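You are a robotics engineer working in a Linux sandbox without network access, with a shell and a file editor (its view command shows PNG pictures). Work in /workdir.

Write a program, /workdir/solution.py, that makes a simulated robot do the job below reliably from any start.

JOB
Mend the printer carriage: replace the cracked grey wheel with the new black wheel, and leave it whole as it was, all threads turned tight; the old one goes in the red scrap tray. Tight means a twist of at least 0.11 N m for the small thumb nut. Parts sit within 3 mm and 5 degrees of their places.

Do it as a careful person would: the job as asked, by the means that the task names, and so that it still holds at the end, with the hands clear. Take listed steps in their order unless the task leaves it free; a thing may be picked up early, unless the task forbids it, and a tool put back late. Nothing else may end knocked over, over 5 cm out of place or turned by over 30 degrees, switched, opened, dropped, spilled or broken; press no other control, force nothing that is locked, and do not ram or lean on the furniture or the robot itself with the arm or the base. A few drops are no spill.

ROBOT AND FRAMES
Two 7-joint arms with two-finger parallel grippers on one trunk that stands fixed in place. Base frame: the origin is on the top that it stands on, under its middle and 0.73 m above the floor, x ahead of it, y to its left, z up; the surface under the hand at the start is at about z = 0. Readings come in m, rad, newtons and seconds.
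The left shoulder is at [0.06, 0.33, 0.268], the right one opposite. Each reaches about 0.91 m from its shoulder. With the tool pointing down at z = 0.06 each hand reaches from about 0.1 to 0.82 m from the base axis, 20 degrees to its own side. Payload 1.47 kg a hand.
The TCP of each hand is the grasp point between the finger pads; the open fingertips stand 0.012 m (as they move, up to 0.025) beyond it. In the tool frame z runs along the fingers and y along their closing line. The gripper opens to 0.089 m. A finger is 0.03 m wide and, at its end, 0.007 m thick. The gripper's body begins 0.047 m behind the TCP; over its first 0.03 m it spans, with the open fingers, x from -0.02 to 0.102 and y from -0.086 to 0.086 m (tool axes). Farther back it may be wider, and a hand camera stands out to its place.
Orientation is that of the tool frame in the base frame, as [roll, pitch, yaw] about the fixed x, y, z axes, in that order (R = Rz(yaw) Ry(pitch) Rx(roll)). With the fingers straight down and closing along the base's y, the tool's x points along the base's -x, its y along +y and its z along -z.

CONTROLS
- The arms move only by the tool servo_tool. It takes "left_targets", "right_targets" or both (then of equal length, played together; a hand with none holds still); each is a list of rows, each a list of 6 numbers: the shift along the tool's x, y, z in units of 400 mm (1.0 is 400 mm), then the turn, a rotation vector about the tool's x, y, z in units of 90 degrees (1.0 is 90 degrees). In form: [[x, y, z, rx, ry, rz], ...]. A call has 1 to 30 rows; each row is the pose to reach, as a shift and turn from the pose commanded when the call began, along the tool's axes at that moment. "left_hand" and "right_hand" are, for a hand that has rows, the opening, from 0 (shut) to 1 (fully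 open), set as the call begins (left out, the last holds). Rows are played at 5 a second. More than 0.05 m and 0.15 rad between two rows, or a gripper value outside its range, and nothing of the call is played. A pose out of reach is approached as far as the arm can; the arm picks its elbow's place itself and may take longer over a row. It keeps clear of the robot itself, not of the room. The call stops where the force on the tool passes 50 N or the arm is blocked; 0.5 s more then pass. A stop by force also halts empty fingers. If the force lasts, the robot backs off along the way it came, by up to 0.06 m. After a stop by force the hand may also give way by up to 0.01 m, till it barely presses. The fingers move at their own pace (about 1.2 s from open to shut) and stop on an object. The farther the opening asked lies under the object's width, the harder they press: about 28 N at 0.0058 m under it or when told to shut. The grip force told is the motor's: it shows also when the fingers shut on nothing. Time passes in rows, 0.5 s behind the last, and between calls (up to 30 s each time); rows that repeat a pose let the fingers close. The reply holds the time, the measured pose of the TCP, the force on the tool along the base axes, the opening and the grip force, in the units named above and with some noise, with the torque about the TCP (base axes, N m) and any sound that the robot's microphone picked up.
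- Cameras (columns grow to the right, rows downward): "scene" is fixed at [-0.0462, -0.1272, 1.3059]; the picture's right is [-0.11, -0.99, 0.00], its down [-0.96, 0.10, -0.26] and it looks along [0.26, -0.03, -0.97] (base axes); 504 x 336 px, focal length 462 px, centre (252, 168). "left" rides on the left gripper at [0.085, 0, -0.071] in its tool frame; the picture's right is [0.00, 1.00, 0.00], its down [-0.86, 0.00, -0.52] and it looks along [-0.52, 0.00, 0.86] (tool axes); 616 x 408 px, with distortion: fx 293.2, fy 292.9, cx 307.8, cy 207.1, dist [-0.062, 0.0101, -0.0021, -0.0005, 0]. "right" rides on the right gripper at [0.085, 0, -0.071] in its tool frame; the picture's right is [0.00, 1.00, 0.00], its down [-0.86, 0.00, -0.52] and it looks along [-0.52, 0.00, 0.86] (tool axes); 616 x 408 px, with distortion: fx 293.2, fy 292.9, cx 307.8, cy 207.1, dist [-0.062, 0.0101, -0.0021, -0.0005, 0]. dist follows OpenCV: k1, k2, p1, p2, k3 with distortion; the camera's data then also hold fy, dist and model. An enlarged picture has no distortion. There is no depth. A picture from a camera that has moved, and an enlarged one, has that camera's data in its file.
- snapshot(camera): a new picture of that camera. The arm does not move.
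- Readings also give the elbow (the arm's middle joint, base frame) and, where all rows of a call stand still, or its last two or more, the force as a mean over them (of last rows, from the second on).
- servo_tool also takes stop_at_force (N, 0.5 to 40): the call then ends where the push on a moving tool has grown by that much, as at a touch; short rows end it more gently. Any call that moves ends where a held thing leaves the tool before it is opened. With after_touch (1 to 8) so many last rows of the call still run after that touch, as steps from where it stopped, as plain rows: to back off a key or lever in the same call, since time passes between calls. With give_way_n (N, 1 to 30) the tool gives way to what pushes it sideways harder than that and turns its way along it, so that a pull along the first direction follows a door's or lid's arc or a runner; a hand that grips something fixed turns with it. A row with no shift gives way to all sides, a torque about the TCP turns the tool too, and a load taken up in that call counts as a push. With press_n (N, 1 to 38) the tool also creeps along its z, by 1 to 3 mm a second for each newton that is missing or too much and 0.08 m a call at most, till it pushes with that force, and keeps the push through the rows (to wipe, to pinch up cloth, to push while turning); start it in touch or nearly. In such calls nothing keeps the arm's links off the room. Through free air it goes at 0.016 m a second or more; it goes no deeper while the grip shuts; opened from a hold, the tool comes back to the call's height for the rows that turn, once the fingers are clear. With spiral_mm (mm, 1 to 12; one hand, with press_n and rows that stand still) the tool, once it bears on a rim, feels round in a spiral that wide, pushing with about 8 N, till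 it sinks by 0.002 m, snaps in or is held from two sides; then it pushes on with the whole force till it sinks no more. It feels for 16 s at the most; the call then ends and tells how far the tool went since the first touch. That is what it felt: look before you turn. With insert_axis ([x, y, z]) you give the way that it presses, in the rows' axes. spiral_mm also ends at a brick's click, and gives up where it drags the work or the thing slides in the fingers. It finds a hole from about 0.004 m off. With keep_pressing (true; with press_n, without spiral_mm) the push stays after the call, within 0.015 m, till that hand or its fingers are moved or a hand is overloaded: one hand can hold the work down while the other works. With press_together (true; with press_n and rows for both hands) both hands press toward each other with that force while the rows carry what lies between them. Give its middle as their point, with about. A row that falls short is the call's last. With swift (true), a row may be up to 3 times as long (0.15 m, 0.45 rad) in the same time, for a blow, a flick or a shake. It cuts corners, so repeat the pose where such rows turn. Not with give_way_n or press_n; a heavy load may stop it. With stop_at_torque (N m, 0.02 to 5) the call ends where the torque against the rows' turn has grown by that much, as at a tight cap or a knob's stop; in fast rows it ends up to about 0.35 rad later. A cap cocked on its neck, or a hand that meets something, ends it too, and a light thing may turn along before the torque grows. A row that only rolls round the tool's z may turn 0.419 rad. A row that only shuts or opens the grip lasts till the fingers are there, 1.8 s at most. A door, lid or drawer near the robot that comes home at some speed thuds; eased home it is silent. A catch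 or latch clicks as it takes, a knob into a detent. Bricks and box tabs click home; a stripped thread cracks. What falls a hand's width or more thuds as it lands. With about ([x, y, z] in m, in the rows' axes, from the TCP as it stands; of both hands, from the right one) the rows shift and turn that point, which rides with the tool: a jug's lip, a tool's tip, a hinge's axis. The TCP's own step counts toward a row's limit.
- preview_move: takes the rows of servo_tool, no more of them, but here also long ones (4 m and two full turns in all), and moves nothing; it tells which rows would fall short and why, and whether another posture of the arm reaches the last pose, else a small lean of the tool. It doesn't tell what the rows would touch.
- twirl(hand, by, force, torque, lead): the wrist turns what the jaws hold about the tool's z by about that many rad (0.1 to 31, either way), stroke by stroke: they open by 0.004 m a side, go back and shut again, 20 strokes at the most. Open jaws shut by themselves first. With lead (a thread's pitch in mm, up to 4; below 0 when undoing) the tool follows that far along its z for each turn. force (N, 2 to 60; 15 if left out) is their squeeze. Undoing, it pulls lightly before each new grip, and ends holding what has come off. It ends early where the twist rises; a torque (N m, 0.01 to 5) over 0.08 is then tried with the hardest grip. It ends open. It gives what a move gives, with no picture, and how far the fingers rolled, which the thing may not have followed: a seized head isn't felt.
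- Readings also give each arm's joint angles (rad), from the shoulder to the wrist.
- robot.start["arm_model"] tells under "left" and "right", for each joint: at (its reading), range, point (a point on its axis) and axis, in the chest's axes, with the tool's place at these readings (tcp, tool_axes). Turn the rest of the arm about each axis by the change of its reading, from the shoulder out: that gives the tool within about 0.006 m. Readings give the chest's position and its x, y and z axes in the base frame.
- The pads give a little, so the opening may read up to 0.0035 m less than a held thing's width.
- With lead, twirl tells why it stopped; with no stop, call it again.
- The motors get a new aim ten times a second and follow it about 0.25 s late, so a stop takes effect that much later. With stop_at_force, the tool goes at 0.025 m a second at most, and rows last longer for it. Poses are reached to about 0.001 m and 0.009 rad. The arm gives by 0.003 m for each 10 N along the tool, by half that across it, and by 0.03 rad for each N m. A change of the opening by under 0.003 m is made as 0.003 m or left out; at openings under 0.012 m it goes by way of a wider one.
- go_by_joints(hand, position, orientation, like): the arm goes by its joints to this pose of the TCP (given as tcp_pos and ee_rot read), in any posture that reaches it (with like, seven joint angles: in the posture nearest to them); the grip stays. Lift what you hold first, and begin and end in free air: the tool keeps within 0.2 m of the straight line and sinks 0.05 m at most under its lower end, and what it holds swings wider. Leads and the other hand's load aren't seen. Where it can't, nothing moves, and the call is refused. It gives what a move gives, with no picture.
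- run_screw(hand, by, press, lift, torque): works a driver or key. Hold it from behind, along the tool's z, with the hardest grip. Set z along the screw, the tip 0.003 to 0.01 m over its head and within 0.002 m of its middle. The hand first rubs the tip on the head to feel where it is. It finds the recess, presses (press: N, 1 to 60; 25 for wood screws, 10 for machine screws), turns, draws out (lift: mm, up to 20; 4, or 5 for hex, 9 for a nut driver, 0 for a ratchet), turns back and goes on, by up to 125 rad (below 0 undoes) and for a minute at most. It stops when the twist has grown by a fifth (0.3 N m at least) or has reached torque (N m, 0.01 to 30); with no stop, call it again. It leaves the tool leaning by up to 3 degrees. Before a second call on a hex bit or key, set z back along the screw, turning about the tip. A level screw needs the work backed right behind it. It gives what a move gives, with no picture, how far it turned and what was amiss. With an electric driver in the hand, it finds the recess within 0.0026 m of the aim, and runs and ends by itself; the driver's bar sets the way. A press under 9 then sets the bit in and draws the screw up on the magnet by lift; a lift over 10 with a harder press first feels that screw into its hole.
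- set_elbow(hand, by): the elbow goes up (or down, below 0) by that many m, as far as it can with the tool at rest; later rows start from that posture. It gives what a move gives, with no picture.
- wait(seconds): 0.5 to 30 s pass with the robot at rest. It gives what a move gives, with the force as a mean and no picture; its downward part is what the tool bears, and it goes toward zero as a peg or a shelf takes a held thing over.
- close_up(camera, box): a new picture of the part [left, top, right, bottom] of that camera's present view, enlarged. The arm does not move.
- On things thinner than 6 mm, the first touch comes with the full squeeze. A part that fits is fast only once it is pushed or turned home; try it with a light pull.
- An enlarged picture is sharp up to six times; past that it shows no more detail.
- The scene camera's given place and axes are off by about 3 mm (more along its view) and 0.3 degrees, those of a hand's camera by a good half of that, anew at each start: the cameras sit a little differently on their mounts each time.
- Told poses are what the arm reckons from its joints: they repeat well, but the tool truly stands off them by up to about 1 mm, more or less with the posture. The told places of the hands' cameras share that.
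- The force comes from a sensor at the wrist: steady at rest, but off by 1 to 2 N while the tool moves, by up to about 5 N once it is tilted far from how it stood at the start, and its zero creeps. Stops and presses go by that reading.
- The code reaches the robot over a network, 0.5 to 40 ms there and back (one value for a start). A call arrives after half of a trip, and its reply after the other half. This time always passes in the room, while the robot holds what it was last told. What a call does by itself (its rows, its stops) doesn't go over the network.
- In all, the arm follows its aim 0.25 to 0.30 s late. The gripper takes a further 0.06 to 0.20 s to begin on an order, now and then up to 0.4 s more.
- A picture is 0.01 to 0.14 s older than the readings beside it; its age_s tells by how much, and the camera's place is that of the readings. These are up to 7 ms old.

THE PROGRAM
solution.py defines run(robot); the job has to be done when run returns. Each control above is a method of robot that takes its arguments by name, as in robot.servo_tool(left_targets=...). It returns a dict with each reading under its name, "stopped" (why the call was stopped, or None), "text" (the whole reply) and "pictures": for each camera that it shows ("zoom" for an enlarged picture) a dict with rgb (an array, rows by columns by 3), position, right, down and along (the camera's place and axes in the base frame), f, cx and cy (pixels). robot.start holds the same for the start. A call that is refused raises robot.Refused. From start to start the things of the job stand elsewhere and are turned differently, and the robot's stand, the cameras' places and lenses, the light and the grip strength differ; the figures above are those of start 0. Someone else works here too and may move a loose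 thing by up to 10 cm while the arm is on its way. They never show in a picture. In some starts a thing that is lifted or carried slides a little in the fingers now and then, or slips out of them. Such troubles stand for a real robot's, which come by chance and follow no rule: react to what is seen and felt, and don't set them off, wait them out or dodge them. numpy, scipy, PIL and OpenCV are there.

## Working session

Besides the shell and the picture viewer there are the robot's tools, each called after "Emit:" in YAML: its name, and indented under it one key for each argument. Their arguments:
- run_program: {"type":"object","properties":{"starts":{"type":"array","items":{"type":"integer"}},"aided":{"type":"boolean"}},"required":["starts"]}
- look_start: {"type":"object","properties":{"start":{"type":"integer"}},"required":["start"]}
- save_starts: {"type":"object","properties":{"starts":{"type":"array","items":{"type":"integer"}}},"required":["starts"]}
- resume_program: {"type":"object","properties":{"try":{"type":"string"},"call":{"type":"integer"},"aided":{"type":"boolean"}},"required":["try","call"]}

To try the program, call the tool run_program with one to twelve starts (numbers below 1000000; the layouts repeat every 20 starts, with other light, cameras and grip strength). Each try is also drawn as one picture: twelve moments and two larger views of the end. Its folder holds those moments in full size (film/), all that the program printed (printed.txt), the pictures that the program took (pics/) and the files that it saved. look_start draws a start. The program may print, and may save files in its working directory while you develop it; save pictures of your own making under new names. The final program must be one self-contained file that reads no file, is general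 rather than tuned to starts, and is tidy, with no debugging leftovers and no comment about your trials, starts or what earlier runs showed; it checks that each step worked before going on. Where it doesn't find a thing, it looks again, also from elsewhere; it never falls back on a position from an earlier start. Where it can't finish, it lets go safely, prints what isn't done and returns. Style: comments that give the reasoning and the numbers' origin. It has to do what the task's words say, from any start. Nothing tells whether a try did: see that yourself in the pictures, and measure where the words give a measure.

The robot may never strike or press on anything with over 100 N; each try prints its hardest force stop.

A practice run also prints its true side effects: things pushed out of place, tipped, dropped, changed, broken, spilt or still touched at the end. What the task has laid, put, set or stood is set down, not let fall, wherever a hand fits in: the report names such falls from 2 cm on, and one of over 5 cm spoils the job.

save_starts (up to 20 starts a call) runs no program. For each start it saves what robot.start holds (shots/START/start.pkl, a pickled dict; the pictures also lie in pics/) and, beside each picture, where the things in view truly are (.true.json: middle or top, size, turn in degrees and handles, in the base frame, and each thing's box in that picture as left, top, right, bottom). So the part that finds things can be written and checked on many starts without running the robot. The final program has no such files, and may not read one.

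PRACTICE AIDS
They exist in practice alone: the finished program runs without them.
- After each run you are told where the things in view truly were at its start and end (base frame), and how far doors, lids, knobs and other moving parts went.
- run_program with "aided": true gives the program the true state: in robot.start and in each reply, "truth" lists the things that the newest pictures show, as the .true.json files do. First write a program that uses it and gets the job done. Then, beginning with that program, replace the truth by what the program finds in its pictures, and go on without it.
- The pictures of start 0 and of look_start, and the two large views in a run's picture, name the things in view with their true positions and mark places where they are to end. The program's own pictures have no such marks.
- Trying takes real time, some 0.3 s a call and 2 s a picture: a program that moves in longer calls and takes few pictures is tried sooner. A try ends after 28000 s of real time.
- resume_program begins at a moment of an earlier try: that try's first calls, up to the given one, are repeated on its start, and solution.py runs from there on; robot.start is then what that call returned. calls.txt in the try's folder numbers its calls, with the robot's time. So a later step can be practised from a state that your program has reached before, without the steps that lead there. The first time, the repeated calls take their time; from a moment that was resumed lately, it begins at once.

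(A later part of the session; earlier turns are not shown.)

```bash
cd /workdir; cat src/a_head.py src/b_geom.py src/c_room.py src/d_parts.py
```

```text
import functools
import itertools
from types import SimpleNamespace

import cv2
import numpy as np
from scipy import ndimage
from scipy.optimize import least_squares
from scipy.sparse.csgraph import connected_components
from scipy.spatial import cKDTree
from scipy.spatial.distance import cdist
from scipy.spatial.transform import Rotation


# ----------------------------------------------------------------------------
# Geometry and cameras
# ----------------------------------------------------------------------------

UP = np.array([0.0, 0.0, 1.0])


def wrap(angle):
    return (angle + np.pi) % (2 * np.pi) - np.pi


def rot_z(angle):
    c, s = np.cos(angle), np.sin(angle)
    return np.array([[c, -s, 0.0], [s, c, 0.0], [0.0, 0.0, 1.0]])


def rot(vector):
    return Rotation.from_rotvec(vector).as_matrix()


def tool_frame(yaw, tilt=0.0):
    """Fingers down, camera side toward `yaw`; a tilt over 0 leans the fingers toward the camera side."""
    return rot_z(yaw) @ np.diag([1.0, -1.0, -1.0]) @ rot([0.0, tilt, 0.0])


def yaw_of(frame):
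    return np.arctan2(frame[1, 0], frame[0, 0])


def at(xy, z):
    return np.array([xy[0], xy[1], z], float)


class View:
    """A hand camera's picture, with the camera's place, the tool's pose, and the tool-frame boxes in the way."""

    def __init__(self, picture, position, frame, hiders):
        self.rgb = np.asarray(picture["rgb"])
        self.height, self.width = self.rgb.shape[:2]
        self.position, self.frame, self.hiders = position, frame, hiders
        self.origin = self.told_origin = np.array(picture["position"], float)
        self.axes = self.told_axes = np.array([picture["right"], picture["down"], picture["along"]], float)
        self.focal = np.array([picture["f"], picture.get("fy", picture["f"])], float)
        self.centre = np.array([picture["cx"], picture["cy"]], float)
        self.dist = np.array(picture.get("dist", np.zeros(5)), float)

    def mounted(self, error):
        """Puts the camera where it truly sits: `error` is its shift and turn from the told place, in tool axes."""
        self.origin = self.told_origin + self.frame @ error[:3]
        self.axes = self.told_axes @ rot(self.frame @ error[3:]).T
        return self

    def project(self, points):
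        """Pixels of points in the base frame; far outside the picture for those that the lens can't see."""
        local = (np.asarray(points, float) - self.origin) @ self.axes.T
        depth = np.maximum(local[..., 2], 1e-4)
        x, y = local[..., 0] / depth, local[..., 1] / depth
        k1, k2, p1, p2, k3 = self.dist
        r2 = np.minimum(x * x + y * y, 3.0)  # the lens model holds only inside the picture
        gain = 1 + r2 * (k1 + r2 * (k2 + r2 * k3))
        u = x * gain + 2 * p1 * x * y + p2 * (r2 + 2 * x * x)
        v = y * gain + p1 * (r2 + 2 * y * y) + 2 * p2 * x * y
        pixels = np.stack([u, v], -1) * self.focal + self.centre
        return np.where((r2 < 3.0)[..., None], pixels, -1e4)

    def rays(self, pixels):
        matrix = np.array([[self.focal[0], 0, self.centre[0]], [0, self.focal[1], self.centre[1]], [0, 0, 1.0]])
        flat = cv2.undistortPoints(np.array(pixels, float).reshape(-1, 1, 2), matrix, self.dist)[:, 0]
        rays = np.c_[flat, np.ones(len(flat))] @ self.axes
        return rays / np.linalg.norm(rays, axis=1)[:, None]

    def inside(self, pixels, margin=1):
        return ((pixels[..., 0] >= margin) & (pixels[..., 0] <= self.width - 1 - margin)
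                & (pixels[..., 1] >= margin) & (pixels[..., 1] <= self.height - 1 - margin))


class Kinematics:
    """One arm, from robot.start["arm_model"]."""

    def __init__(self, start, name):
        model, chest = start["arm_model"][name], np.array(start["chest position"])
        self.zero = np.array(model["at"])
        self.limits = np.array(model["range"])
        self.points = np.array(model["point"]) + chest
        self.axes = np.array(model["axis"]) / np.linalg.norm(model["axis"], axis=1)[:, None]
        self.tcp = np.array(model["tcp"]) + chest
        self.frame = np.array(model["tool_axes"]).T
        self.foot = self.points[0, :2]
        self.sense = np.sign(self.axes[0, 2])  # the left arm's joints 1, 3, 5 and 7 count the other way round

    def forward(self, joints):
        """TCP, tool frame, and a point and the axis of each joint."""
        turns = rot(self.axes * (np.asarray(joints) - self.zero)[:, None])
        frame, shift, points, axes = np.eye(3), np.zeros(3), [], []
        for turn, point, axis in zip(turns, self.points, self.axes):
            points.append(frame @ point + shift)
            axes.append(frame @ axis)
            shift = shift + frame @ (point - turn @ point)
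            frame = frame @ turn
        return frame @ self.tcp + shift, frame @ self.frame, np.array(points), np.array(axes)

    def upright(self, position):
        """A first guess with the elbow up and the arm's plane through the position."""
        reach = position[:2] - self.foot
        return np.array([self.sense * np.arctan2(reach[1], reach[0]), -0.1, 0.0, 2.0, 0.0, 1.3, 0.0])

    def inverse(self, position, frame, seed=None):
        """Joints near the seed that reach the pose, or None. Joint 7 only rolls the tool, so it is set last."""
        joints = np.array(self.upright(position) if seed is None else seed, float)
        low, high = self.limits.T + [[0.06], [-0.06]]
        for _ in range(40):
            tcp, now, points, axes = self.forward(joints)
            lever = 0.3  # m that weigh as much as 1 rad
            error = np.r_[position - tcp, lever * np.cross(now[:, 2], frame[:, 2])]
            if np.abs(error).max() < 2e-4 and now[:, 2] @ frame[:, 2] > 0:
                roll = np.arctan2(np.cross(now[:, 0], frame[:, 0]) @ axes[6], now[:, 0] @ frame[:, 0])
                joints[6] = wrap(joints[6] + roll)
                return joints
            across = axes - np.outer(axes @ now[:, 2], now[:, 2])
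            jacobian = np.vstack([np.cross(axes, tcp - points).T, lever * across.T])[:, :6]
            step = jacobian.T @ np.linalg.solve(jacobian @ jacobian.T + 1e-4 * np.eye(6), error)
            joints[:6] = np.clip(joints[:6] + step / max(1.0, np.abs(step).max() / 0.4), low[:6], high[:6])
        return None

# ----------------------------------------------------------------------------
# Clearances: the hand as boxes, the arm as balls, the room as a distance field
# ----------------------------------------------------------------------------

FULL_OPEN = 0.089
MAP_LOW, MAP_CELL, MAP_SHAPE = np.array([-0.05, -0.65, 0.0]), 0.01, (85, 130, 36)


def tip_length(width):
    """How far the fingertips stand beyond the TCP: they swing back as the gripper opens."""
    return float(np.interp(width, [0.04, 0.062, 0.08, FULL_OPEN], [0.025, 0.021, 0.0155, 0.012]))


@functools.lru_cache(None)
def hand_shape(width):
    """The hand's boxes (low and high corner, tool frame) and points on their faces; sizes as seen from the side."""
    half, knuckle, tip = width / 2, 0.064 + 0.25 * width, tip_length(width)
    boxes = np.array([
        ((-0.015, half, -0.005), (0.015, half + 0.010, tip)),         # finger ends
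        ((-0.015, -half - 0.010, -0.005), (0.015, -half, tip)),
        ((-0.016, half, -0.030), (0.016, half + 0.022, -0.005)),      # finger roots
        ((-0.016, -half - 0.022, -0.030), (0.016, -half, -0.005)),
        ((-0.012, -knuckle, -0.085), (0.012, knuckle, -0.034)),       # knuckles
        ((-0.028, -0.055, -0.080), (0.028, 0.055, -0.042)),           # body
        ((-0.038, -0.055, -0.180), (0.038, 0.055, -0.080)),
        ((-0.056, -0.022, -0.118), (-0.030, 0.022, -0.082)),          # box on its back
        ((0.030, -0.008, -0.125), (0.085, 0.008, -0.088)),            # camera stalk
        ((0.072, -0.015, -0.100), (0.104, 0.015, -0.070))])           # camera
    points = []
    for low, high in boxes:
        ticks = [np.linspace(a, b, int(np.ceil((b - a) / 0.016)) + 1) for a, b in zip(low, high)]
        lattice = np.array(list(itertools.product(*ticks)))
        points.append(lattice[((lattice == low) | (lattice == high)).any(1)])
    return boxes, np.vstack(points)


def box_gap(points, low, high):
    """Distance from points to a box along the axes, below 0 inside."""
    out = np.maximum(low - points, points - high)
    return np.linalg.norm(np.maximum(out, 0), axis=-1) + np.minimum(out.max(-1), 0)


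def rod_gap(points, a, b, radius):
    a, b = np.asarray(a, float), np.asarray(b, float)
    along = np.clip((points - a) @ (b - a) / ((b - a) @ (b - a)), 0, 1)
    return np.linalg.norm(points - a - along[:, None] * (b - a), axis=1) - radius


def ball_gap(points, centres, radii):
    return (cdist(points, centres) - radii).min(1)


class Stance:
    """The space that an arm takes up at given joint angles and opening."""

    def __init__(self, kinematics, joints, width):
        self.joints = np.array(joints)
        self.position, self.frame, at_joint, axes = kinematics.forward(joints)
        self.boxes, local = hand_shape(round(float(width), 3))
        self.points = self.position + local @ self.frame.T
        self.fingers = local[:, 2] > -0.02
        # The links are 0.1 m thick; the shoulder, elbow and wrist housings bulge along their axes.
        shoulder, elbow, wrist, behind = at_joint[1], at_joint[3], at_joint[5], -self.frame[:, 2]
        upper = at_joint[2] - shoulder
        bend = wrist + axes[4] * ((elbow - wrist) @ axes[4])
        trunk = [(at(shoulder, z), 0.052) for z in np.arange(0.02, shoulder[2], 0.035)]
        trunk += [(shoulder + k * upper + side * axes[1], 0.055) for k in (0, 0.2, 0.4) for side in (-0.065, 0, 0.065)]
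        trunk += [(shoulder + k * upper, 0.055) for k in (0.6, 0.8)]
        limb = [(elbow + side * axes[3], 0.055) for side in (-0.055, 0.055)]
        limb += [(bend + k * (wrist - bend), 0.06) for k in np.linspace(0, 0.85, 7)]
        limb += [(wrist + side * axes[5], 0.047) for side in (-0.04, 0.04)]
        limb += [(self.position + k * behind, 0.046) for k in (0.18, 0.21, 0.24, 0.27)]
        self.centres, self.radii = (np.array(x) for x in zip(*trunk, *limb))
        self.trunk = len(trunk)

    def gap_to(self, points):
        """Distance from points to this arm and its hand."""
        local = (points - self.position) @ self.frame
        to_hand = box_gap(local[:, None], self.boxes[:, 0], self.boxes[:, 1]).min(1)
        return np.minimum(to_hand, ball_gap(points, self.centres, self.radii))

    def gap_to_arm(self, other):
        hand = other.gap_to(self.points).min()
        if hand < 0.03:
            hand = min(hand, self.gap_to(other.points).min())
        return min(hand, (other.gap_to(self.centres) - self.radii).min())

    def gap_to_self(self):
        """From the hand and its wrist to the column and the upper arm."""
        centres, radii = self.centres[:self.trunk], self.radii[:self.trunk]
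        return min(ball_gap(self.points, centres, radii).min(),
                   (ball_gap(self.centres[-6:], centres, radii) - self.radii[-6:]).min())


class Room:
    """What the arms keep clear of: the top, the robot's mast, a height map, and the job's things as boxes."""

    def __init__(self, heights):
        self.heights = heights
        levels = (np.arange(MAP_SHAPE[2]) + 0.5) * MAP_CELL
        empty = levels > heights[..., None]
        empty[0, 0, 0] = False  # a distance field needs one filled cell
        self.field = (ndimage.distance_transform_edt(empty) - 0.5) * MAP_CELL
        self.things = {}  # name: (place, yaw, low corner, high corner)

    def gap_to(self, points, skip=()):
        cells = (points - MAP_LOW) / MAP_CELL - 0.5
        beyond = np.linalg.norm(cells - np.clip(cells, 0, np.array(MAP_SHAPE) - 1), axis=1) * MAP_CELL
        gaps = [np.hypot(ndimage.map_coordinates(self.field, cells.T, order=1, mode="nearest"), beyond),
                # The mast between the arms: its foot, its flat head and the pole that leans back from it.
                np.maximum(np.hypot(points[:, 0], points[:, 1]) - 0.052, points[:, 2] - 0.09),
                box_gap(points, np.array([-0.13, -0.026, 0.085]), np.array([0.076, 0.026, 0.109])),
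                rod_gap(points, (-0.005, 0, 0.11), (-0.20, 0, 0.70), 0.028)]
        for name, (place, yaw, low, high) in self.things.items():
            if name not in skip:
                gaps.append(box_gap((points - at(place, 0)) @ rot_z(yaw), np.array(low), np.array(high)))
        return np.min(gaps, axis=0)

    def gap(self, stance, skip=()):
        """The least clearance of an arm. Its fingers may come down to the top; nothing else may."""
        centres, radii = stance.centres[stance.trunk:], stance.radii[stance.trunk:]
        return min(self.gap_to(stance.points, skip).min(), (self.gap_to(centres) - radii).min(),
                   stance.points[~stance.fingers, 2].min(), (centres[:, 2] - radii).min(), stance.gap_to_self())

# ----------------------------------------------------------------------------
# The parts. Sizes are in m, measured in close-ups. The carriage's frame has its origin under the
# stud at the foot of the T-shaped back plate, x along the T's bar and y toward that bar.
# ----------------------------------------------------------------------------

STUDS = np.array([[0.0, 0.0], [-0.028, 0.043], [0.028, 0.043]])
STUD_RADIUS, STUD_TOP = 0.0025, 0.088
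DECK_MIDDLE, DECK_HALF, DECK_Z = np.array([0.0, 0.0217]), np.array([0.040, 0.0317]), 0.044
CARRIAGE_BOX = (-0.040, -0.040, 0.0), (0.040, 0.055, 0.096)
WHEEL_RADIUS, WHEEL_HEIGHT, WHEEL_SEAT = 0.012, 0.010, 0.054
PLATE_WIDTH, PLATE_HEIGHT, PLATE_SEAT = 0.017, 0.012, 0.064
PLATE_OUTLINE = np.array([[-0.0085, -0.0085], [0.0085, -0.0085], [0.0085, 0.0345], [0.037, 0.0345],
                          [0.037, 0.0515], [-0.037, 0.0515], [-0.037, 0.0345], [-0.0085, 0.0345]])
NUT_RADIUS, NUT_HEIGHT, NUT_SEAT = 0.011, 0.014, 0.0767
PITCH, TURNS = 0.0008, 6  # the nut comes free after six turns, 0.0048 m up
TRAY_HALF, TRAY_HEIGHT, TRAY_FLOOR = np.array([0.040, 0.050]), 0.024, 0.004


def placed(pose, local):
    """Points of a thing's own x-y plane in the base's, for the pose (x, y, yaw)."""
    return pose[:2] + np.asarray(local) @ rot_z(pose[2])[:2, :2].T
```

```bash
cd /workdir; cat src/e_survey.py
```

```text
# ----------------------------------------------------------------------------
# Overview: top views of the table, likely places of things, and a height map
# ----------------------------------------------------------------------------

FINE = 5  # top views have five cells to one of the height map


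@functools.lru_cache(1)
def top_grid():
    x, y = (MAP_LOW[i] + (np.arange(MAP_SHAPE[i] * FINE) + 0.5) * MAP_CELL / FINE for i in (0, 1))
    return np.stack(np.meshgrid(x, y, indexing="ij"), -1)


def ramp(value, zero, one):
    return np.clip((value - zero) / (one - zero), 0, 1)


@functools.lru_cache(16)
def own_hand(view):
    """The pixels that the camera's own gripper covers."""
    mask = np.zeros((view.height, view.width), np.uint8)
    for low, high in view.hiders:
        corners = np.array(list(itertools.product(*zip(low - 0.002, high + 0.002))))
        corners[:, 2] = np.maximum(corners[:, 2], -0.05)  # what lies farther back is out of the picture
        pixels = view.project(view.position + corners @ view.frame.T)
        cv2.fillConvexPoly(mask, cv2.convexHull(pixels[pixels[:, 0] > -5e3].astype(np.int32)), 1)
    return mask > 0


@functools.lru_cache(16)
def balanced(view):
    """The picture divided by the grey table's colour, which takes out exposure and colour cast."""
    x, y = np.meshgrid(np.arange(0.08, 0.45, 0.005), np.arange(-0.45, 0.45, 0.005))
    pixels = view.project(np.stack([x, y, 0 * x], -1))
    columns, rows = pixels[view.inside(pixels)].astype(int).T
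    colours = view.rgb[rows, columns][~own_hand(view)[rows, columns]] if len(rows) > 200 else view.rgb.reshape(-1, 3)
    colours = colours[colours.min(1) > 0.65 * colours.max(1)]
    return view.rgb.astype(np.float32) / np.maximum(np.median(colours, axis=0), 10).astype(np.float32)


class Board:
    """A leaflet that leans back on its stand, from points on its printed side."""

    def __init__(self, points):
        middle = points.mean(0)
        normal = np.linalg.svd(points - middle, full_matrices=False)[2][2]
        self.normal = normal * np.sign(normal[2])
        self.offset = self.normal @ middle
        self.along = np.cross(UP, self.normal) / np.hypot(*self.normal[:2])
        # The sheet reaches up to 0.03 m beyond its print on each side, and 0.27 m up.
        self.first, self.last = np.percentile(points @ self.along, [0.3, 99.7]) + [-0.03, 0.03]
        # It is 0.42 m wide; if less was seen, the rest lies outward, beyond the pictures.
        missing = max(0.0, 0.45 - (self.last - self.first))
        if self.first + self.last > 0:
            self.last += missing
        else:
            self.first -= missing

    def height(self, xy):
        """Its height over places on the table, 0 beside it."""
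        z, along = (self.offset - xy @ self.normal[:2]) / self.normal[2], xy @ self.along[:2]
        return np.where((along > self.first) & (along < self.last) & (z < 0.35), np.clip(z + 0.015, 0, 0.28), 0.0)

    def hides(self, eye, points):
        before, behind = eye @ self.normal - self.offset, points @ self.normal - self.offset
        crossing = eye + (points - eye) * (before / np.where(before == behind, 1, before - behind))[..., None]
        height = self.height(crossing[..., :2])
        return (height > 0) & (crossing[..., 2] < eye[2]) & ((before * behind < 0) | (self.height(points[..., :2]) > 0))


def top_views(views, boards, z, likeness):
    """For each view, likeness(colours) laid out on the level z, and a weight that favours steep views."""
    grid = top_grid()
    points = np.dstack([grid, np.full(grid.shape[:2], z)])
    for view in views:
        pixels = view.project(points).astype(np.float32)
        values = cv2.remap(likeness(balanced(view)).astype(np.float32), pixels, None, cv2.INTER_LINEAR)
        hidden = cv2.remap(own_hand(view).astype(np.uint8), pixels, None, cv2.INTER_NEAREST)
        for board in boards:
            hidden |= board.hides(view.origin, points)
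        steep = (view.origin[2] - z) / np.linalg.norm(points - view.origin, axis=-1)
        yield values, (view.inside(pixels, 2) & (hidden == 0) & (steep > 0.5)) * steep ** 4


def fused(views, boards, z, likeness):
    """The weighted mean of the top views. What few of them show, and at a slant, counts for less."""
    total, weights = 0.0, 0.03 * len(views)
    for values, weight in top_views(views, boards, z, likeness):
        total, weights = total + values * weight, weights + weight
    return (total / weights).astype(np.float32)


def warmth(rgb):
    """How far a colour is from grey toward red or yellow, and its hue between red (0) and yellow (1)."""
    red, green, blue = np.moveaxis(rgb, -1, 0)
    return (red - blue) / (red + blue + 0.2), (green - blue) / np.maximum(red - blue, 1e-3)


def is_orange_or_brass(rgb):
    strength, hue = warmth(rgb)
    return ramp(strength, 0.06, 0.2) * ramp(hue, 0.12, 0.25)


def is_brass(rgb):
    strength, hue = warmth(rgb)
    return ramp(strength, 0.04, 0.14) * ramp(hue, 0.45, 0.6)


def is_red(rgb):
    strength, hue = warmth(rgb)
    return ramp(strength, 0.1, 0.25) * ramp(hue, 0.25, 0.12)


def contrast(rgb):
    """Brightness against the surroundings, which shadows and glare on the table leave alone."""
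    grey = rgb.mean(-1)
    around = cv2.medianBlur(np.clip(grey * 80, 1, 255).astype(np.uint8), 61) / 80
    return grey / around


def is_colourless(rgb):
    smooth = cv2.GaussianBlur(rgb, (0, 0), 1.0)
    return ramp(np.ptp(smooth, axis=-1) / (smooth.mean(-1) + 0.4), 0.35, 0.22)


def is_dark(rgb):
    return ramp(contrast(rgb), 0.9, 0.6) * is_colourless(rgb)


def is_marked(rgb):
    return ramp(np.abs(np.log(contrast(rgb) + 0.01)), 0.1, 0.3) * is_colourless(rgb)


def in_plate(local):
    x, y = np.abs(local[..., 0]), local[..., 1]
    return ((x < 0.009) & (y > -0.009) & (y < 0.052)) | ((x < 0.037) & (y > 0.034) & (y < 0.052))


def in_plate_with_nuts(local):
    return in_plate(local) | (np.linalg.norm(local[..., None, :] - STUDS, axis=-1).min(-1) < NUT_RADIUS)


def in_ring(inner, outer):
    return lambda local: np.abs(np.linalg.norm(local, axis=-1) - (inner + outer) / 2) <= (outer - inner) / 2


def in_tray(local):
    return (np.abs(local) < TRAY_HALF).all(-1)


# kind: (level that it shows at, its colour, its shape, the yaws to try in degrees)
LOOKS = {"carriage": (0.081, is_orange_or_brass, in_plate_with_nuts, range(0, 360, 8)),
         "plate": (0.009, is_orange_or_brass, in_plate, range(0, 360, 8)),
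         "nut": (0.009, is_brass, in_ring(0, NUT_RADIUS), [0]),
         "black wheel": (0.007, is_dark, in_ring(0.008, WHEEL_RADIUS), [0]),
         "grey wheel": (0.007, is_marked, in_ring(0, WHEEL_RADIUS), [0]),
         "tray": (0.018, is_red, in_tray, range(0, 180, 6))}


def likely_places(kind, views, boards, count=6):
    """Poses (x, y, yaw) where the kind's colour fills its shape and not the border round it, best first."""
    z, likeness, shape, yaws = LOOKS[kind]
    picture = fused(views, boards, z, likeness)
    ticks = np.arange(-40, 41) * MAP_CELL / FINE
    offsets = np.stack(np.meshgrid(ticks, ticks, indexing="ij"), -1)
    scores = []
    for yaw in np.radians(yaws):
        inside = shape(offsets @ rot_z(yaw)[:2, :2])
        away = ndimage.distance_transform_edt(~ndimage.binary_fill_holes(inside))
        border = (away > 1.5) & (away < 7)
        scores.append(cv2.filter2D(picture, -1, (inside / inside.sum() - border / border.sum()).astype(np.float32)))
    best, turn = np.max(scores, axis=0), np.argmax(scores, axis=0)
    if "wheel" in kind:  # any dark spot would pass for a wheel, but a loose wheel has bare table round it
        border = in_ring(0.02, 0.028)(offsets)
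        best *= np.abs(cv2.filter2D(fused(views, boards, 0.0, is_table), -1, border / border.sum())) ** 0.5
    peaks = np.argwhere((best == ndimage.maximum_filter(best, 15)) & (best > 0.12))
    grid = top_grid()
    found = [(best[i, j], np.r_[grid[i, j], np.radians(yaws[turn[i, j]])]) for i, j in peaks]
    return sorted(found, key=lambda item: -item[0])[:count]


def is_table(rgb):
    """Smooth, without colour, and neither as white as paper nor as dark as the mast."""
    grey = cv2.GaussianBlur(rgb.mean(-1), (0, 0), 1.2)
    smooth = cv2.GaussianBlur(rgb, (0, 0), 1.2)
    slope = np.hypot(*np.gradient(np.log(grey + 0.1)))
    plain = (slope < 0.035) & (np.ptp(smooth, axis=-1) < 0.06 + 0.12 * grey) & (grey > 0.3) & (grey < 1.5)
    return ndimage.binary_opening(plain, iterations=2)


def stereo_points(first, second):
    """Corners followed from one picture into the next and back, as points in space."""
    greys = [cv2.equalizeHist(cv2.cvtColor(v.rgb, cv2.COLOR_RGB2GRAY)) for v in (first, second)]
    plain = cv2.cvtColor(first.rgb, cv2.COLOR_RGB2GRAY)
    corners = cv2.goodFeaturesToTrack(plain, 1500, 0.01, 4, mask=(~own_hand(first)).astype(np.uint8))
    if corners is None:
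        return np.zeros((0, 3))
    rays, points = first.rays(corners), []
    for level in (0.02, 0.12, 0.2):  # the tracker needs a first guess, so try low, middle and high ones
        reach = (level - first.origin[2]) / np.minimum(rays[:, 2], -0.2)
        guess = second.project(first.origin + rays * reach[:, None]).astype(np.float32).reshape(-1, 1, 2)
        options = dict(winSize=(13, 13), maxLevel=1, flags=cv2.OPTFLOW_USE_INITIAL_FLOW)
        there, found, _ = cv2.calcOpticalFlowPyrLK(greys[0], greys[1], corners, guess, **options)
        patches = [np.array([cv2.getRectSubPix(grey, (9, 9), tuple(map(float, p)), patchType=cv2.CV_32F).ravel()
                             for p in np.clip(pixels[:, 0], 0, [first.width - 1, first.height - 1])])
                   for grey, pixels in zip(greys, (corners, there))]
        a, b = (p - p.mean(1, keepdims=True) for p in patches)
        alike = (a * b).sum(1) / np.sqrt((a * a).sum(1) * (b * b).sum(1) + 1e-6)
        others, base = second.rays(there), second.origin - first.origin
        normals = np.cross(rays, others)
        size = np.maximum(np.linalg.norm(normals, axis=1), 1e-6)
        reach = (np.cross(base, others) * normals).sum(1) / size ** 2
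        meet = np.abs(normals @ base) / size < 0.002 * reach  # the rays pass within 0.6 pixel
        good = (found[:, 0] > 0) & second.inside(there[:, 0], 5) & (alike > 0.9) & meet & (reach > 0.1) & (reach < 0.7)
        points.append((first.origin + rays * reach[:, None])[good])
    return np.vstack(points)


def raised_points(sweeps, feet):
    """Points above the table and off the robot, from rows of pictures taken a step apart."""
    points = np.vstack([stereo_points(*pair) for sweep in sweeps for pair in zip(sweep, sweep[1:])])
    points = points[(points[:, 2] > 0.025) & (points[:, 2] < 0.31) & ~on_robot(points[:, :2], feet, 0.16)]
    return points[cKDTree(points).query(points, k=8)[0][:, -1] < 0.02]  # stray matches stand alone


def on_robot(xy, feet, radius):
    return (cdist(xy, feet).min(1) < radius) | ((xy[:, 0] < 0.09) & (np.abs(xy[:, 1]) < 0.07))


def leaning_boards(points):
    """Steep planes that many of the points lie on."""
    random, boards = np.random.default_rng(0), []
    while len(points) > 50 and len(boards) < 3:
        best = np.zeros(len(points), bool)
        for _ in range(400):
            a = points[random.integers(len(points))]
            distance = np.linalg.norm(points - a, axis=1)
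            near = points[distance < 0.15]
            normal = np.cross(*(near[random.integers(len(near), size=2)] - a))
            normal /= np.linalg.norm(normal) + 1e-12
            on = (np.abs((points - a) @ normal) < 0.005) & (distance < 0.45)
            if 0.2 < abs(normal[2]) < 0.8 and on.sum() > best.sum():
                best = on
        if best.sum() < 40:
            break
        # Points far along the plane from the rest belong to something else that happens to line up.
        links = cKDTree(points[best]).sparse_distance_matrix(cKDTree(points[best]), 0.06)
        groups = connected_components(links, directed=False)[1]
        best[best] = groups == np.argmax(np.bincount(groups))
        if best.sum() >= 40 and np.ptp(points[best, 2]) > 0.08:
            boards.append(Board(points[best]))
            best |= (np.abs(points @ boards[-1].normal - boards[-1].offset) < 0.03) & (boards[-1].height(points[:, :2]) > 0)
        points = points[~best]
    return boards


def height_map(views, points, boards, feet, things):
    """Heights over the table. The robot and the job's things are left out: they have shapes of their own."""
    bare = sum((values > 0.9) * (weight > 0) for values, weight in top_views(views, boards, 0.0, is_table))
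    bare = (bare >= 1).reshape(MAP_SHAPE[0], FINE, MAP_SHAPE[1], FINE).mean((1, 3)) > 0.7
    grid = top_grid().reshape(MAP_SHAPE[0], FINE, MAP_SHAPE[1], FINE, 2).mean((1, 3))
    for place, yaw, low, high in things.values():
        bare |= box_gap((grid - place) @ rot_z(yaw)[:2, :2], np.array(low[:2]), np.array(high[:2])) < 0.025
    bare |= on_robot(grid.reshape(-1, 2), feet, 0.085).reshape(bare.shape)
    bare = ~ndimage.binary_opening(~bare, np.ones((2, 2)))  # slivers are shadows' edges
    for board in boards:
        points = points[np.abs(points @ board.normal - board.offset) > 0.02]
    cells = ((points[:, :2] - MAP_LOW[:2]) / MAP_CELL).astype(int)
    within = ((cells >= 0) & (cells < MAP_SHAPE[:2])).all(1)
    # Whatever hides the table counts as 0.08 m high at least, a little over the small things on the bench.
    heights = np.full(MAP_SHAPE[:2], 0.08)
    np.maximum.at(heights, tuple(cells[within].T), points[within, 2] + 0.01)
    heights = np.where(bare, 0.0, ndimage.maximum_filter(heights, 3))
    for board in boards:
        heights = np.where(board.height(grid) > 0, board.height(grid), heights)
    return heights
```

```bash
cd /workdir; cat src/f_fit.py
```

```text
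# ----------------------------------------------------------------------------
# Close looks: outlines of the parts fitted to the edges in an enlarged picture
# ----------------------------------------------------------------------------

FAINT_EDGE = 3.0  # grey levels a pixel; the grain makes about 1


def circle(xy, z, radius):
    """An outline is an array of points, each with the direction of the edge there."""
    turn = np.linspace(0, 2 * np.pi, max(20, int(5000 * radius)), endpoint=False)
    outward = np.c_[np.cos(turn), np.sin(turn), 0 * turn]
    return np.stack([at(xy, z) + radius * outward, np.cross(UP, outward)], 1)


def polygon(corners, z):
    edges = []
    for a, b in zip(corners, np.roll(corners, -1, 0)):
        length = np.linalg.norm(b - a)
        edges += [(at(a + (b - a) * k / length, z), at((b - a) / length, 0))
                  for k in np.arange(0.002, length - 0.0015, 0.0015)]
    return np.array(edges)


class Model:
    """An outline in a thing's own frame, with upright cylinders (xy, radius, foot, top) that can hide parts of it."""

    def __init__(self, outlines, cylinders=()):
        self.outline, self.cylinders = np.concatenate(outlines), cylinders
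        low, high = self.outline[:, 0].min(0), self.outline[:, 0].max(0)
        self.middle = (low + high) / 2

    def seen(self, view, pose):
        """The part of the outline that the view can show, for the pose (x, y, z, lean x, lean y, yaw)."""
        points = self.outline[:, 0]
        to_eye = (view.origin - pose[:3]) @ turned(pose) - points
        free = np.ones(len(points), bool)
        for xy, radius, foot, top in self.cylinders:
            for z in np.linspace(foot, top, 4):
                share = (z - points[:, 2]) / to_eye[:, 2]
                passing = points[:, :2] + to_eye[:, :2] * share[:, None]
                free &= (z < points[:, 2] + 0.003) | (np.linalg.norm(passing - xy, axis=1) > radius + 0.0005)
        points = pose[:3] + points @ turned(pose).T
        free &= view.inside(view.project(points), 4)
        # The hand's fingers and what they hold: does the line of sight cross one of their boxes?
        local, eye = (points - view.position) @ view.frame, (view.origin - view.position) @ view.frame
        sight = np.where(np.abs(eye - local) < 1e-9, 1e-9, eye - local)
        for low, high in view.hiders:
            entry, leave = np.sort([(low - local) / sight, (high - local) / sight], axis=0)
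            free &= np.maximum(entry.max(1), 0.02) > leave.min(1)
        return self.outline[free]


def turned(pose):
    return rot([pose[3], pose[4], 0.0]) @ rot_z(pose[5])


def upright_pose(xy, z=0.0, yaw=0.0):
    return np.array([xy[0], xy[1], z, 0.0, 0.0, yaw])


def drawn(view, outline, pose):
    """The outline's pixels and its normals in the picture."""
    points, directions = pose[:3] + outline[:, 0] @ turned(pose).T, outline[:, 1] @ turned(pose).T
    pixels = view.project(points)
    along = view.project(points + 1e-4 * directions) - pixels
    return pixels, along[:, ::-1] * [1, -1] / np.maximum(np.linalg.norm(along, axis=1), 1e-9)[:, None]


@functools.lru_cache(8)
def gradients(view):
    """Per colour; the square root lifts the edges of the dark parts."""
    lifted = cv2.GaussianBlur(np.sqrt(view.rgb.astype(np.float32) * 255 + 800), (0, 0), 1.3)
    return cv2.Sobel(lifted, -1, 1, 0, scale=0.125), cv2.Sobel(lifted, -1, 0, 1, scale=0.125)


def edge_strength(view, pixels, normals):
    """How much more the colour changes across the outline than along it. Pixels: tries by points by 2."""
    gx, gy = (cv2.remap(g, pixels.astype(np.float32), None, cv2.INTER_LINEAR) for g in gradients(view))
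    nx, ny = normals[:, :1], normals[:, 1:]
    return np.sqrt(np.maximum(((gx * nx + gy * ny) ** 2 - (gx * ny - gy * nx) ** 2).sum(-1), 0))


def search(view, model, pose, reach, turn):
    """The best of all poses up to `reach` away and `turn` round, in steps of three pixels."""
    outline = model.seen(view, pose)
    if len(outline) < 10:
        return pose
    outline = outline[::max(1, len(outline) // 130)]
    middle = pose[:3] + turned(pose) @ model.middle
    step = 3 * np.linalg.norm(middle - view.origin) / view.focal[0]
    ticks = np.arange(-np.ceil(reach / step), np.ceil(reach / step) + 1) * step
    shifts = np.array([(x, y, 0.0) for x in ticks for y in ticks])[:30000]
    best = (-1.0, pose)
    for yaw in np.linspace(-turn, turn, 2 * int(np.ceil(turn * 0.02 / step)) + 1):
        trial = pose + [0, 0, 0, 0, 0, yaw]
        trial[:3] = middle - turned(trial) @ model.middle
        points = trial[:3] + outline[:, 0] @ turned(trial).T
        strength = edge_strength(view, view.project(points + shifts[:, None]), drawn(view, outline, trial)[1])
        scores = (strength / (strength + FAINT_EDGE)).mean(1)
        if scores.max() > best[0]:
            best = (scores.max(), trial + np.r_[shifts[np.argmax(scores)], 0, 0, 0])
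    return best[1]


def nearest_edges(view, outline, pose, span):
    """For each point of the outline: the edge up to `span` pixels across it, the normal, and a weight."""
    pixels, normals = drawn(view, outline, pose)
    offsets = np.arange(-span, span + 0.1, 0.5)
    strength = edge_strength(view, pixels + offsets[:, None, None] * normals, normals)
    peak = (strength[1:-1] >= strength[:-2]) & (strength[1:-1] > strength[2:])
    rating = peak * strength[1:-1] / (strength[1:-1] + FAINT_EDGE) * np.exp(-(offsets[1:-1, None] / span) ** 2)
    k, i = np.argmax(rating, 0) + 1, np.arange(len(pixels))
    before, top, after = strength[k - 1, i], strength[k, i], strength[k + 1, i]
    offset = offsets[k] + 0.25 * np.clip((after - before) / np.maximum(2 * top - before - after, 1e-6), -1, 1)
    return pixels + offset[:, None] * normals, normals, (rating.max(0) > 0) * ramp(top, 0.5 * FAINT_EDGE, 2 * FAINT_EDGE)


def misfit(view, outline, pose, edges):
    """Pixels between outline and edges. Those beyond a pixel or so count ever less: they belong to something else."""
    found, normals, weights = edges
    off = ((view.project(pose[:3] + outline[:, 0] @ turned(pose).T) - found) * normals).sum(1)
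    return np.sqrt(weights) * np.sign(off) * np.sqrt(np.log1p(off ** 2))


def fit(view, model, pose, free, reach=0.0, turn=0.0):
    """The pose that fits the picture, and the share of the outline that then lies on edges.

    `free` says how far each of the six numbers may be expected to stray; 0 keeps it.
    """
    pose = search(view, model, pose, reach, turn) if reach else np.array(pose, float)
    guess, loose = pose.copy(), np.flatnonzero(free)
    spread = np.eye(6)[loose] * free
    for span in (7, 4, 3):
        outline = model.seen(view, pose)
        if len(outline) < 10:
            return pose, 0.0
        edges = nearest_edges(view, outline, pose, span)
        # Neighbouring points err together, so ten of them count as one reading good to a pixel.
        steps = least_squares(lambda x: np.r_[0.3 * misfit(view, outline, guess + x @ spread, edges), x],
                              (pose - guess)[loose] / np.array(free)[loose], max_nfev=20).x
        pose = guess + steps @ spread
    found, _, weights = nearest_edges(view, outline, pose, 3)
    close = np.linalg.norm(found - drawn(view, outline, pose)[0], axis=1) < 1.6
    return pose, float((close & (weights > 0.3)).sum() / max(len(outline), 0.4 * len(model.outline)))


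def calibrate(views, model, poses):
    """The camera's error on its mount, from one thing seen at several rolls of the wrist; and that thing's pose.

    A thing that stands still seems to go round with the wrist by just that error.
    """
    outlines = [model.seen(view, pose) for view, pose in zip(views, poses)]
    edges = [nearest_edges(view, outline, pose, 3) for view, outline, pose in zip(views, outlines, poses)]
    guess = np.mean(poses, axis=0) * [1, 1, 0, 0, 0, 1]
    # The mounts are good to 0.002 m and 0.2 degrees, and the table is at z = 0 within the arm's 0.001 m.
    spread = np.r_[[0.002] * 3, [0.0035] * 3, 0.01, 0.01, 0.001, 0.004, 0.004, 0.1]

    def residuals(x):
        error, pose = (x * spread)[:6], guess + (x * spread)[6:]
        return np.concatenate([x] + [0.3 * misfit(v.mounted(error), o, pose, e) for v, o, e in zip(views, outlines, edges)])

    def offsets(x):
        error, pose = (x * spread)[:6], guess + (x * spread)[6:]
        return np.concatenate([x] + [0.1 * e[2] * ((drawn(v.mounted(error), o, pose)[0] - e[0]) * e[1]).sum(1)
                                     for v, o, e in zip(views, outlines, edges)])

    steps = least_squares(residuals, least_squares(offsets, np.zeros(12)).x).x * spread
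    return steps[:6], guess + steps[6:]


def nut_outlines(xy=(0, 0), foot=0.0):
    """The top's rim, just inside the knurl, and the bore's chamfer."""
    return [circle(xy, foot + NUT_HEIGHT, radius) for radius in (0.0107, 0.00365)]


def wheel_outlines(xy=(0, 0), foot=0.0):
    """The bearing's two bright rings, and the edge of the tyre's flat side."""
    return [circle(xy, foot + WHEEL_HEIGHT, radius) for radius in (0.00355, 0.00465, 0.00675, 0.00755, 0.0098)]


def plate_outlines(foot=0.0):
    top = foot + PLATE_HEIGHT
    return [polygon(PLATE_OUTLINE, top)] + [circle(xy, top, 0.0037) for xy in STUDS]


def carriage_model(wheels, plate, nuts):
    """The carriage with the wheels (three flags), the plate and the nuts (three heights or None) that are on it."""
    corners = DECK_MIDDLE + (DECK_HALF - 0.0004) * np.array([[-1, -1], [1, -1], [1, 1], [-1, 1]])
    outlines, cylinders = [polygon(corners, DECK_Z + 0.002)], []
    for xy, wheel, nut in zip(STUDS, wheels, nuts):
        cylinders.append((xy, STUD_RADIUS, WHEEL_SEAT, STUD_TOP))
        if wheel:
            cylinders.append((xy, WHEEL_RADIUS, WHEEL_SEAT, WHEEL_SEAT + WHEEL_HEIGHT))
        if nut is None:
            outlines.append(circle(xy, STUD_TOP, 0.0015))
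        else:
            outlines += nut_outlines(xy, nut)
            cylinders.append((xy, NUT_RADIUS, nut, nut + NUT_HEIGHT))
        if not plate:
            outlines += wheel_outlines(xy, WHEEL_SEAT) if wheel else [circle(xy, WHEEL_SEAT, 0.006)]
    if plate:
        outlines += plate_outlines(PLATE_SEAT)
        spine = [(0, y) for y in np.linspace(0, 0.043, 6)] + [(x, 0.043) for x in np.linspace(-0.028, 0.028, 8)]
        cylinders += [(np.array(xy), 0.01, PLATE_SEAT, PLATE_SEAT + PLATE_HEIGHT) for xy in spine]
    return Model(outlines, cylinders)


def brightness(view, points):
    pixels = view.project(points).astype(np.float32)[None]
    return cv2.remap(view.rgb.mean(-1).astype(np.float32), pixels, None, cv2.INTER_LINEAR)[0]


def tyre_shade(view, pose):
    """A wheel's bevel against its bright ring. Glare lights up a black tyre's flat side, but never all its bevel."""
    bevel = brightness(view, pose[:3] + circle((0, 0), WHEEL_HEIGHT - 0.001, 0.011)[:, 0])
    ring = brightness(view, pose[:3] + circle((0, 0), WHEEL_HEIGHT, 0.00715)[:, 0])
    return float(np.percentile(bevel, 40) / max(np.median(ring), 1.0))
```

```bash
cd /workdir; cat src/g_arm.py src/h_plan.py
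```

```text
# ----------------------------------------------------------------------------
# An arm with its hand and camera
# ----------------------------------------------------------------------------

ROLL_LIMIT = 2.8  # joint 7 ends at 3.05 rad, and the arm swings its elbow before it gets there
LEAST_GAP = 0.004


class Stuck(Exception):
    """A step can't be done as planned."""


class Dropped(Stuck):
    """What the hand held is gone."""


class Arm:
    def __init__(self, robot, name, readings):
        self.robot, self.name, self.readings = robot, name, readings  # both arms share the readings
        self.kinematics = Kinematics(robot.start, name)
        self.side = 1 if name == "left" else -1
        self.other = self.room = None
        self.load = None  # (part, its origin and its axes in the tool frame)
        self.mount_error = np.zeros(6)
        self.first_view = View(robot.start["pictures"][name], self.position, self.frame, ())

    position = property(lambda self: np.array(self.readings[self.name + "_tcp_pos"], float))
    frame = property(lambda self: Rotation.from_euler("xyz", self.readings[self.name + "_ee_rot"]).as_matrix())
    joints = property(lambda self: np.array(self.readings[self.name + "_joint angles"], float))
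    width = property(lambda self: float(self.readings[self.name + "_width"]))

    def call(self, control, **arguments):
        try:
            reply = getattr(self.robot, control)(**arguments)
        except self.robot.Refused as refusal:
            raise Stuck(f"the robot refused a move: {refusal}") from None
        self.readings.update(reply)
        return reply

    # ---- camera

    def view(self, picture, past_load=False):
        hiders = list(hand_shape(round(self.width, 3))[0][:6])
        if self.load and past_load:
            part, origin, axes = self.load
            for low, high in part.blocks:
                corners = origin + np.array(list(itertools.product(*zip(low, high)))) @ axes.T
                hiders.append((corners.min(0) - 0.002, corners.max(0) + 0.002))
        return View(picture, self.position, self.frame, hiders).mounted(self.mount_error)

    def snapshot(self):
        return self.view(self.robot.snapshot(camera=self.name)["pictures"][self.name], True)

    def close_up(self, points, margin, past_load=True):
        """An enlarged picture of the points and `margin` m round them."""
        lens, local = self.first_view, (points - self.position) @ self.frame
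        points = lens.position + local @ lens.frame.T
        pixels, size = lens.project(points), np.array([lens.width, lens.height])
        pad = margin * lens.focal[0] / np.linalg.norm(points - lens.origin, axis=1).min()
        # Past six times the picture gets no sharper.
        half = size / 2 * np.clip(((np.ptp(pixels, axis=0) + 2 * pad) / size).max(), 1 / 6, 1)
        middle = np.clip((pixels.min(0) + pixels.max(0)) / 2, half, size - half)
        box = [int(round(edge)) for edge in (*(middle - half), *(middle + half))]
        return self.view(self.robot.close_up(camera=self.name, box=box)["pictures"]["zoom"], past_load)

    # ---- plain moves

    def rows(self, steps, width=None, **options):
        """Plays rows of (shift in m, turn in rad), in the tool's axes. Tells whether the call was stopped."""
        options[self.name + "_targets"] = (np.array(steps, float) / ([0.4] * 3 + [np.pi / 2] * 3)).tolist()
        if width is not None:
            options[self.name + "_hand"] = float(np.clip(width / FULL_OPEN, 0, 1))
        return bool(self.call("servo_tool", **options)["stopped"])

    def grip(self, width):
        self.rows([np.zeros(6)], width)

    def weight(self):
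        """The upward force on the tool, as a mean at rest."""
        self.rows([np.zeros(6)] * 2)
        return self.readings.get(self.name + "_mean force", self.readings[self.name + "_wrist_force"])[2]

    def follow(self, poses, width=None, **options):
        """Plays poses as rows, twenty to a call so that no call turns the tool by half a turn."""
        for first in range(0, len(poses), 20):
            position, frame = self.position, self.frame
            steps = [np.r_[(p - position) @ frame, Rotation.from_matrix(frame.T @ f).as_rotvec()]
                     for p, f in poses[first:first + 20]]
            if self.rows(steps, width, **options):
                self.check_load()
                return True
        return False

    def move(self, position, frame=None, width=None, step=0.03, **options):
        """A short straight move."""
        frame = self.frame if frame is None else frame
        return self.follow(line(self.position, self.frame, position, frame, step), width, **options)

    def settle(self, position, frame, width=None):
        """Goes to a pose, and once more if it is off by over 0.3 mm or 0.3 degrees."""
        for _ in range(3):
            if self.move(position, frame, width):
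                raise Stuck(f"the {self.name} hand met something")
            if np.linalg.norm(self.position - position) < 0.0003 and np.abs(self.frame - frame).max() < 0.005:
                return

    def feel_down(self, depth, force=3.0, step=0.0012):
        """Goes down till it touches; short rows keep the late stop gentle. Tells whether it touched."""
        return self.move(self.position - depth * UP, step=step, stop_at_force=force)

    def check_load(self):
        # A held part keeps the jaws within 0.0035 m of its width; they are told 0.006 m less.
        if self.load and self.width < self.load[0].width - 0.0045:
            part, self.load = self.load[0], None
            part.pose = None
            part.last_seen = self.position[:2]
            raise Dropped(f"the {part.name} slipped out of the fingers")

    # ---- moves that are checked against the room

    def stance(self, joints=None, width=None):
        return Stance(self.kinematics, self.joints if joints is None else joints, self.width if width is None else width)

    def gap(self, joints, width=None, skip=(), other=None):
        stance = self.stance(joints, width)
        return min(self.room.gap(stance, skip), stance.gap_to_arm(other or self.other.stance()))

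    def path_gap(self, poses, joints, width, skip):
        """The least clearance along poses, and the joints at their end."""
        least, other = np.inf, self.other.stance()
        for position, frame in poses:
            ahead = self.kinematics.inverse(position, frame, joints)
            if ahead is None or abs(ahead[6] - joints[6]) > 1.0 or abs(ahead[6]) > max(2.97, abs(joints[6])):
                return -1.0, joints
            joints, least = ahead, min(least, self.gap(ahead, width, skip, other))
            if least < 0:
                break
        return least, joints

    def travel(self, position, frame, width=None, skip=()):
        """Up, across and down, at the lowest level that keeps 0.012 m clear, else by the clearest way."""
        here, facing, best = self.position, self.frame, (-1.0, None)
        wider = max(self.width, width or 0)
        # Where the way begins or ends in a tight spot, it can't be asked to be any clearer than that.
        goal = self.kinematics.inverse(position, frame, self.joints)
        if goal is None:
            raise Stuck(f"the {self.name} hand can't reach {position.round(3)}")
        enough = min(0.012, self.gap(self.joints, wider, skip) - 0.001, self.gap(goal, wider, skip) - 0.001)
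        low = max(here[2], position[2])
        levels = [low] + [z for z in (0.15, 0.2, 0.26, 0.34) if z > low + 0.01]
        if self.load:  # what hangs from the fingers has to pass over the carriage's studs too
            levels = [z for z in levels if z > 0.125 or np.linalg.norm((position - here)[:2]) < 0.03] or [low]
        for detour, level, long_way in itertools.product((False, True), levels, (False, True)):
            stops = [(here, facing), (at(here, level), facing), (at(position, level), frame), (position, frame)]
            if detour:  # round the mast and the arm's own column, by way of the open middle
                stops.insert(2, (at((0.33, (here[1] + position[1]) / 2), level), facing))
            legs = [line(*a, *b, 0.035, long_way and b[1] is not a[1]) for a, b in zip(stops, stops[1:])
                    if np.linalg.norm(a[0] - b[0]) > 0.002 or a[1] is not b[1]]
            gap = self.path_gap(sum(legs, []), self.joints, wider, skip)[0]
            if gap > best[0]:
                best = (gap, legs)
            if gap >= max(enough, 0.001):
                break
        if best[0] < 0.001:
            raise Stuck(f"the {self.name} hand has no clear way to {position.round(3)}")
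        for leg in best[1]:
            if self.follow(leg, width):
                raise Stuck(f"the {self.name} hand met something on its way")
        self.check_load()

    def jump(self, *ways):
        """By the joints along the clearest of the ways (lists of joint angles), for changes of posture."""
        other = self.other.stance()

        def clearance(way):
            return min(self.gap(a + (b - a) * k, other=other) for a, b in zip([self.joints, *way], way)
                       for k in np.linspace(0, 1, int(np.abs(b - a).max() / 0.08) + 2)[1:])

        gaps = [min(clearance(way), 0.03) for way in ways]
        if max(gaps) < LEAST_GAP:
            raise Stuck(f"the {self.name} arm has no clear way to its next posture")
        for joints in ways[int(np.argmax(gaps))]:
            self.go_by_joints(joints)

    def go_by_joints(self, joints):
        position, frame = self.kinematics.forward(joints)[:2]
        if self.call("go_by_joints", hand=self.name, position=position.tolist(), like=joints.tolist(),
                     orientation=Rotation.from_matrix(frame).as_euler("xyz").tolist())["stopped"]:
            raise Stuck(f"the {self.name} arm met something on its way")

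    def frames_for(self, position, width, yaws=None, tilt=0.0, skip=(), rise=0.045):
        """Tool frames at a position, clear there and `rise` above it; those that need least turning come first."""
        found, other = [], self.other.stance()
        seeds = [self.kinematics.upright(position)] * 2
        for yaw in np.radians(np.arange(0, 360, 15)) if yaws is None else yaws:
            frame = tool_frame(yaw, tilt)
            joints = [self.kinematics.inverse(position + z * UP, frame, seed) for z, seed in zip((0, rise), seeds)]
            if any(j is None or abs(j[6]) > ROLL_LIMIT for j in joints):
                continue
            seeds = seeds if tilt else joints
            gap = min(self.gap(j, width, skip, other) for j in joints)
            if gap >= LEAST_GAP:
                found.append((min(gap, 0.02) - 0.001 * abs(joints[1][6] - self.joints[6]) - 0.0005 * abs(joints[1][6]), frame))
        return [frame for _, frame in sorted(found, key=lambda item: -item[0])]


def line(position, frame, to_position, to_frame, step, long_way=False):
    """Poses along a straight move, `step` m and 0.13 rad apart at most; `long_way` rolls the other way round."""
    swing = np.cross(frame[:, 2], to_frame[:, 2])
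    swing *= np.arctan2(np.linalg.norm(swing), frame[:, 2] @ to_frame[:, 2]) / max(np.linalg.norm(swing), 1e-9)
    roll = yaw_of((rot(swing) @ frame).T @ to_frame)
    if long_way:
        roll -= np.copysign(2 * np.pi, roll)
    count = max(np.linalg.norm(to_position - position) / step, np.hypot(np.linalg.norm(swing), roll) / 0.13, 1)
    return [(position + (to_position - position) * k, rot(swing * k) @ frame @ rot_z(roll * k))
            for k in np.linspace(0, 1, int(np.ceil(count)) + 1)[1:]]

# ----------------------------------------------------------------------------
# Who holds, who turns, and from where
# ----------------------------------------------------------------------------

TIP_ABOVE = 0.003  # fingertips end this far over a part's underside, clear of what it rests on
GRIP_RISE = TIP_ABOVE + tip_length(0.02)  # so the TCP stands this far over it
NUT_OPEN = 0.032
ROLLS = np.linspace(-ROLL_LIMIT, ROLL_LIMIT, 39)
WRENCH_ROLL = 0.6  # a nut goes from snug to tight in 0.2 rad, so three times that is room enough


def rolled_stances(kinematics, xy):
    """The arm gripping a nut at xy, at each of the ROLLS of its last joint."""
    joints = kinematics.inverse(at(xy, NUT_SEAT + GRIP_RISE), tool_frame(0))
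    return [] if joints is None else [Stance(kinematics, np.r_[joints[:6], roll], NUT_OPEN) for roll in ROLLS]


def free_stroke(gaps):
    """The first and the last of the ROLLS in the longest stretch that keeps 0.01 m clear."""
    labels, count = ndimage.label(np.array(gaps) > 0.01)
    if not count:
        return 0, 0
    return tuple(np.flatnonzero(labels == np.argmax(np.bincount(labels)[1:]) + 1)[[0, -1]])


def hold_pose(carriage, side, slope):
    """Where a hand pinches the deck's edges from one of its four sides, sloping down toward it, camera below.

    That way all of the hand stays behind its fingertips, and the other hand gets at every nut.
    """
    inward = rot_z(side * np.pi / 2)[:2, 0]
    depth, width = abs(inward) @ DECK_HALF, 2 * abs(inward[::-1]) @ DECK_HALF
    # The pads' upper corners overlap the deck by 0.012 m, at its height.
    ahead = tip_length(width) * np.cos(slope) + 0.015 * np.sin(slope)
    below = tip_length(width) * np.sin(slope) - 0.015 * np.cos(slope)
    position = at(placed(carriage, DECK_MIDDLE - inward * (depth - 0.012 + ahead)), DECK_Z + 0.001 + below)
    return position, tool_frame(carriage[2] + side * np.pi / 2 + np.pi, slope - np.pi / 2), width


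def backed_off(position, frame):
    return position - 0.035 * frame[:, 2] + 0.02 * UP


def holding_stances(room, kinematics, carriage):
    """(side, slope, stance, joints before it, clearance) for the postures in which an arm can hold the carriage."""
    for side, slope in itertools.product(range(4), np.radians([42, 48])):
        position, frame, _ = hold_pose(carriage, side, slope)
        boxes, points = hand_shape(FULL_OPEN)
        if room.gap_to(position + points @ frame.T, ["carriage"]).min() < LEAST_GAP:
            continue
        tried = []
        for swivel, flip in itertools.product((0.0, -0.8, 0.8), (0.0, -2.0, 2.0)):
            seed = kinematics.upright(position - 0.25 * frame[:, 2]) + [-swivel, 0, swivel, 0, flip, 0, 0]
            joints = kinematics.inverse(position, frame, seed)
            if joints is None or any(np.abs(joints - known).max() < 0.25 for known in tried):
                continue
            tried.append(joints)
            before = kinematics.inverse(backed_off(position, frame), frame, joints)
            # With joint 6 near 0, joints 5 and 7 line up, and small moves would swing the wrist about.
            if before is None or np.abs([joints[[4, 6]], before[[4, 6]]]).max() > ROLL_LIMIT or joints[5] < 0.25:
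                continue
            stance = Stance(kinematics, joints, FULL_OPEN)
            gap = min(room.gap(stance, ["carriage"]), room.gap(Stance(kinematics, before, FULL_OPEN), ["carriage"]))
            if gap >= LEAST_GAP:
                yield side, slope, stance, before, gap


def plan_holds(room, holder, worker, carriage):
    """The ways for one arm to hold the carriage while the other wrenches each nut, the roomiest first."""
    holds = list(holding_stances(room, holder.kinematics, carriage))
    over = [rolled_stances(worker.kinematics, xy) for xy in placed(carriage, STUDS)] if holds else [[]]
    if not all(over):
        return []
    alone = [[room.gap(stance, ["carriage"]) for stance in row] for row in over]
    stroke = min(np.diff(ROLLS[list(free_stroke(row))])[0] for row in alone)
    window, plans = int(round(WRENCH_ROLL / (ROLLS[1] - ROLLS[0]))) + 1, []
    for side, slope, held, before, gap in holds if stroke > 1.5 else []:
        yaws = []
        # The links are only roughly known, and the arms pick their elbows' places, so keep the two well apart.
        links = min((cdist(row[0].centres, held.centres) - row[0].radii[:, None] - held.radii).min() for row in over)
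        for row, free in zip(over, alone):
            if min(gap, links - 0.015) < LEAST_GAP:
                break
            # The turning hand's camera has to point away from the holding hand.
            gaps = [min(g, s.gap_to_arm(held)) if s.frame[:, 0] @ held.frame[:, 2] > 0 else -1 for s, g in zip(row, free)]
            worst = ndimage.minimum_filter1d(np.array(gaps, float), window, mode="constant", cval=-1)
            best = np.argmax(np.minimum(worst, 0.03) - 0.0005 * np.abs(ROLLS))
            gap = min(gap, worst[best])
            yaws.append(yaw_of(row[best].frame) - carriage[2])
        if len(yaws) == 3 and gap >= LEAST_GAP:
            merit = min(gap, 0.01) + 0.001 * stroke + 0.03 * min(links, 0.1)
            plans.append(SimpleNamespace(holder=holder, worker=worker, side=side, slope=slope, before=before,
                                         yaws=yaws, gap=gap, merit=merit))
    return sorted(plans, key=lambda plan: -plan.merit)
```

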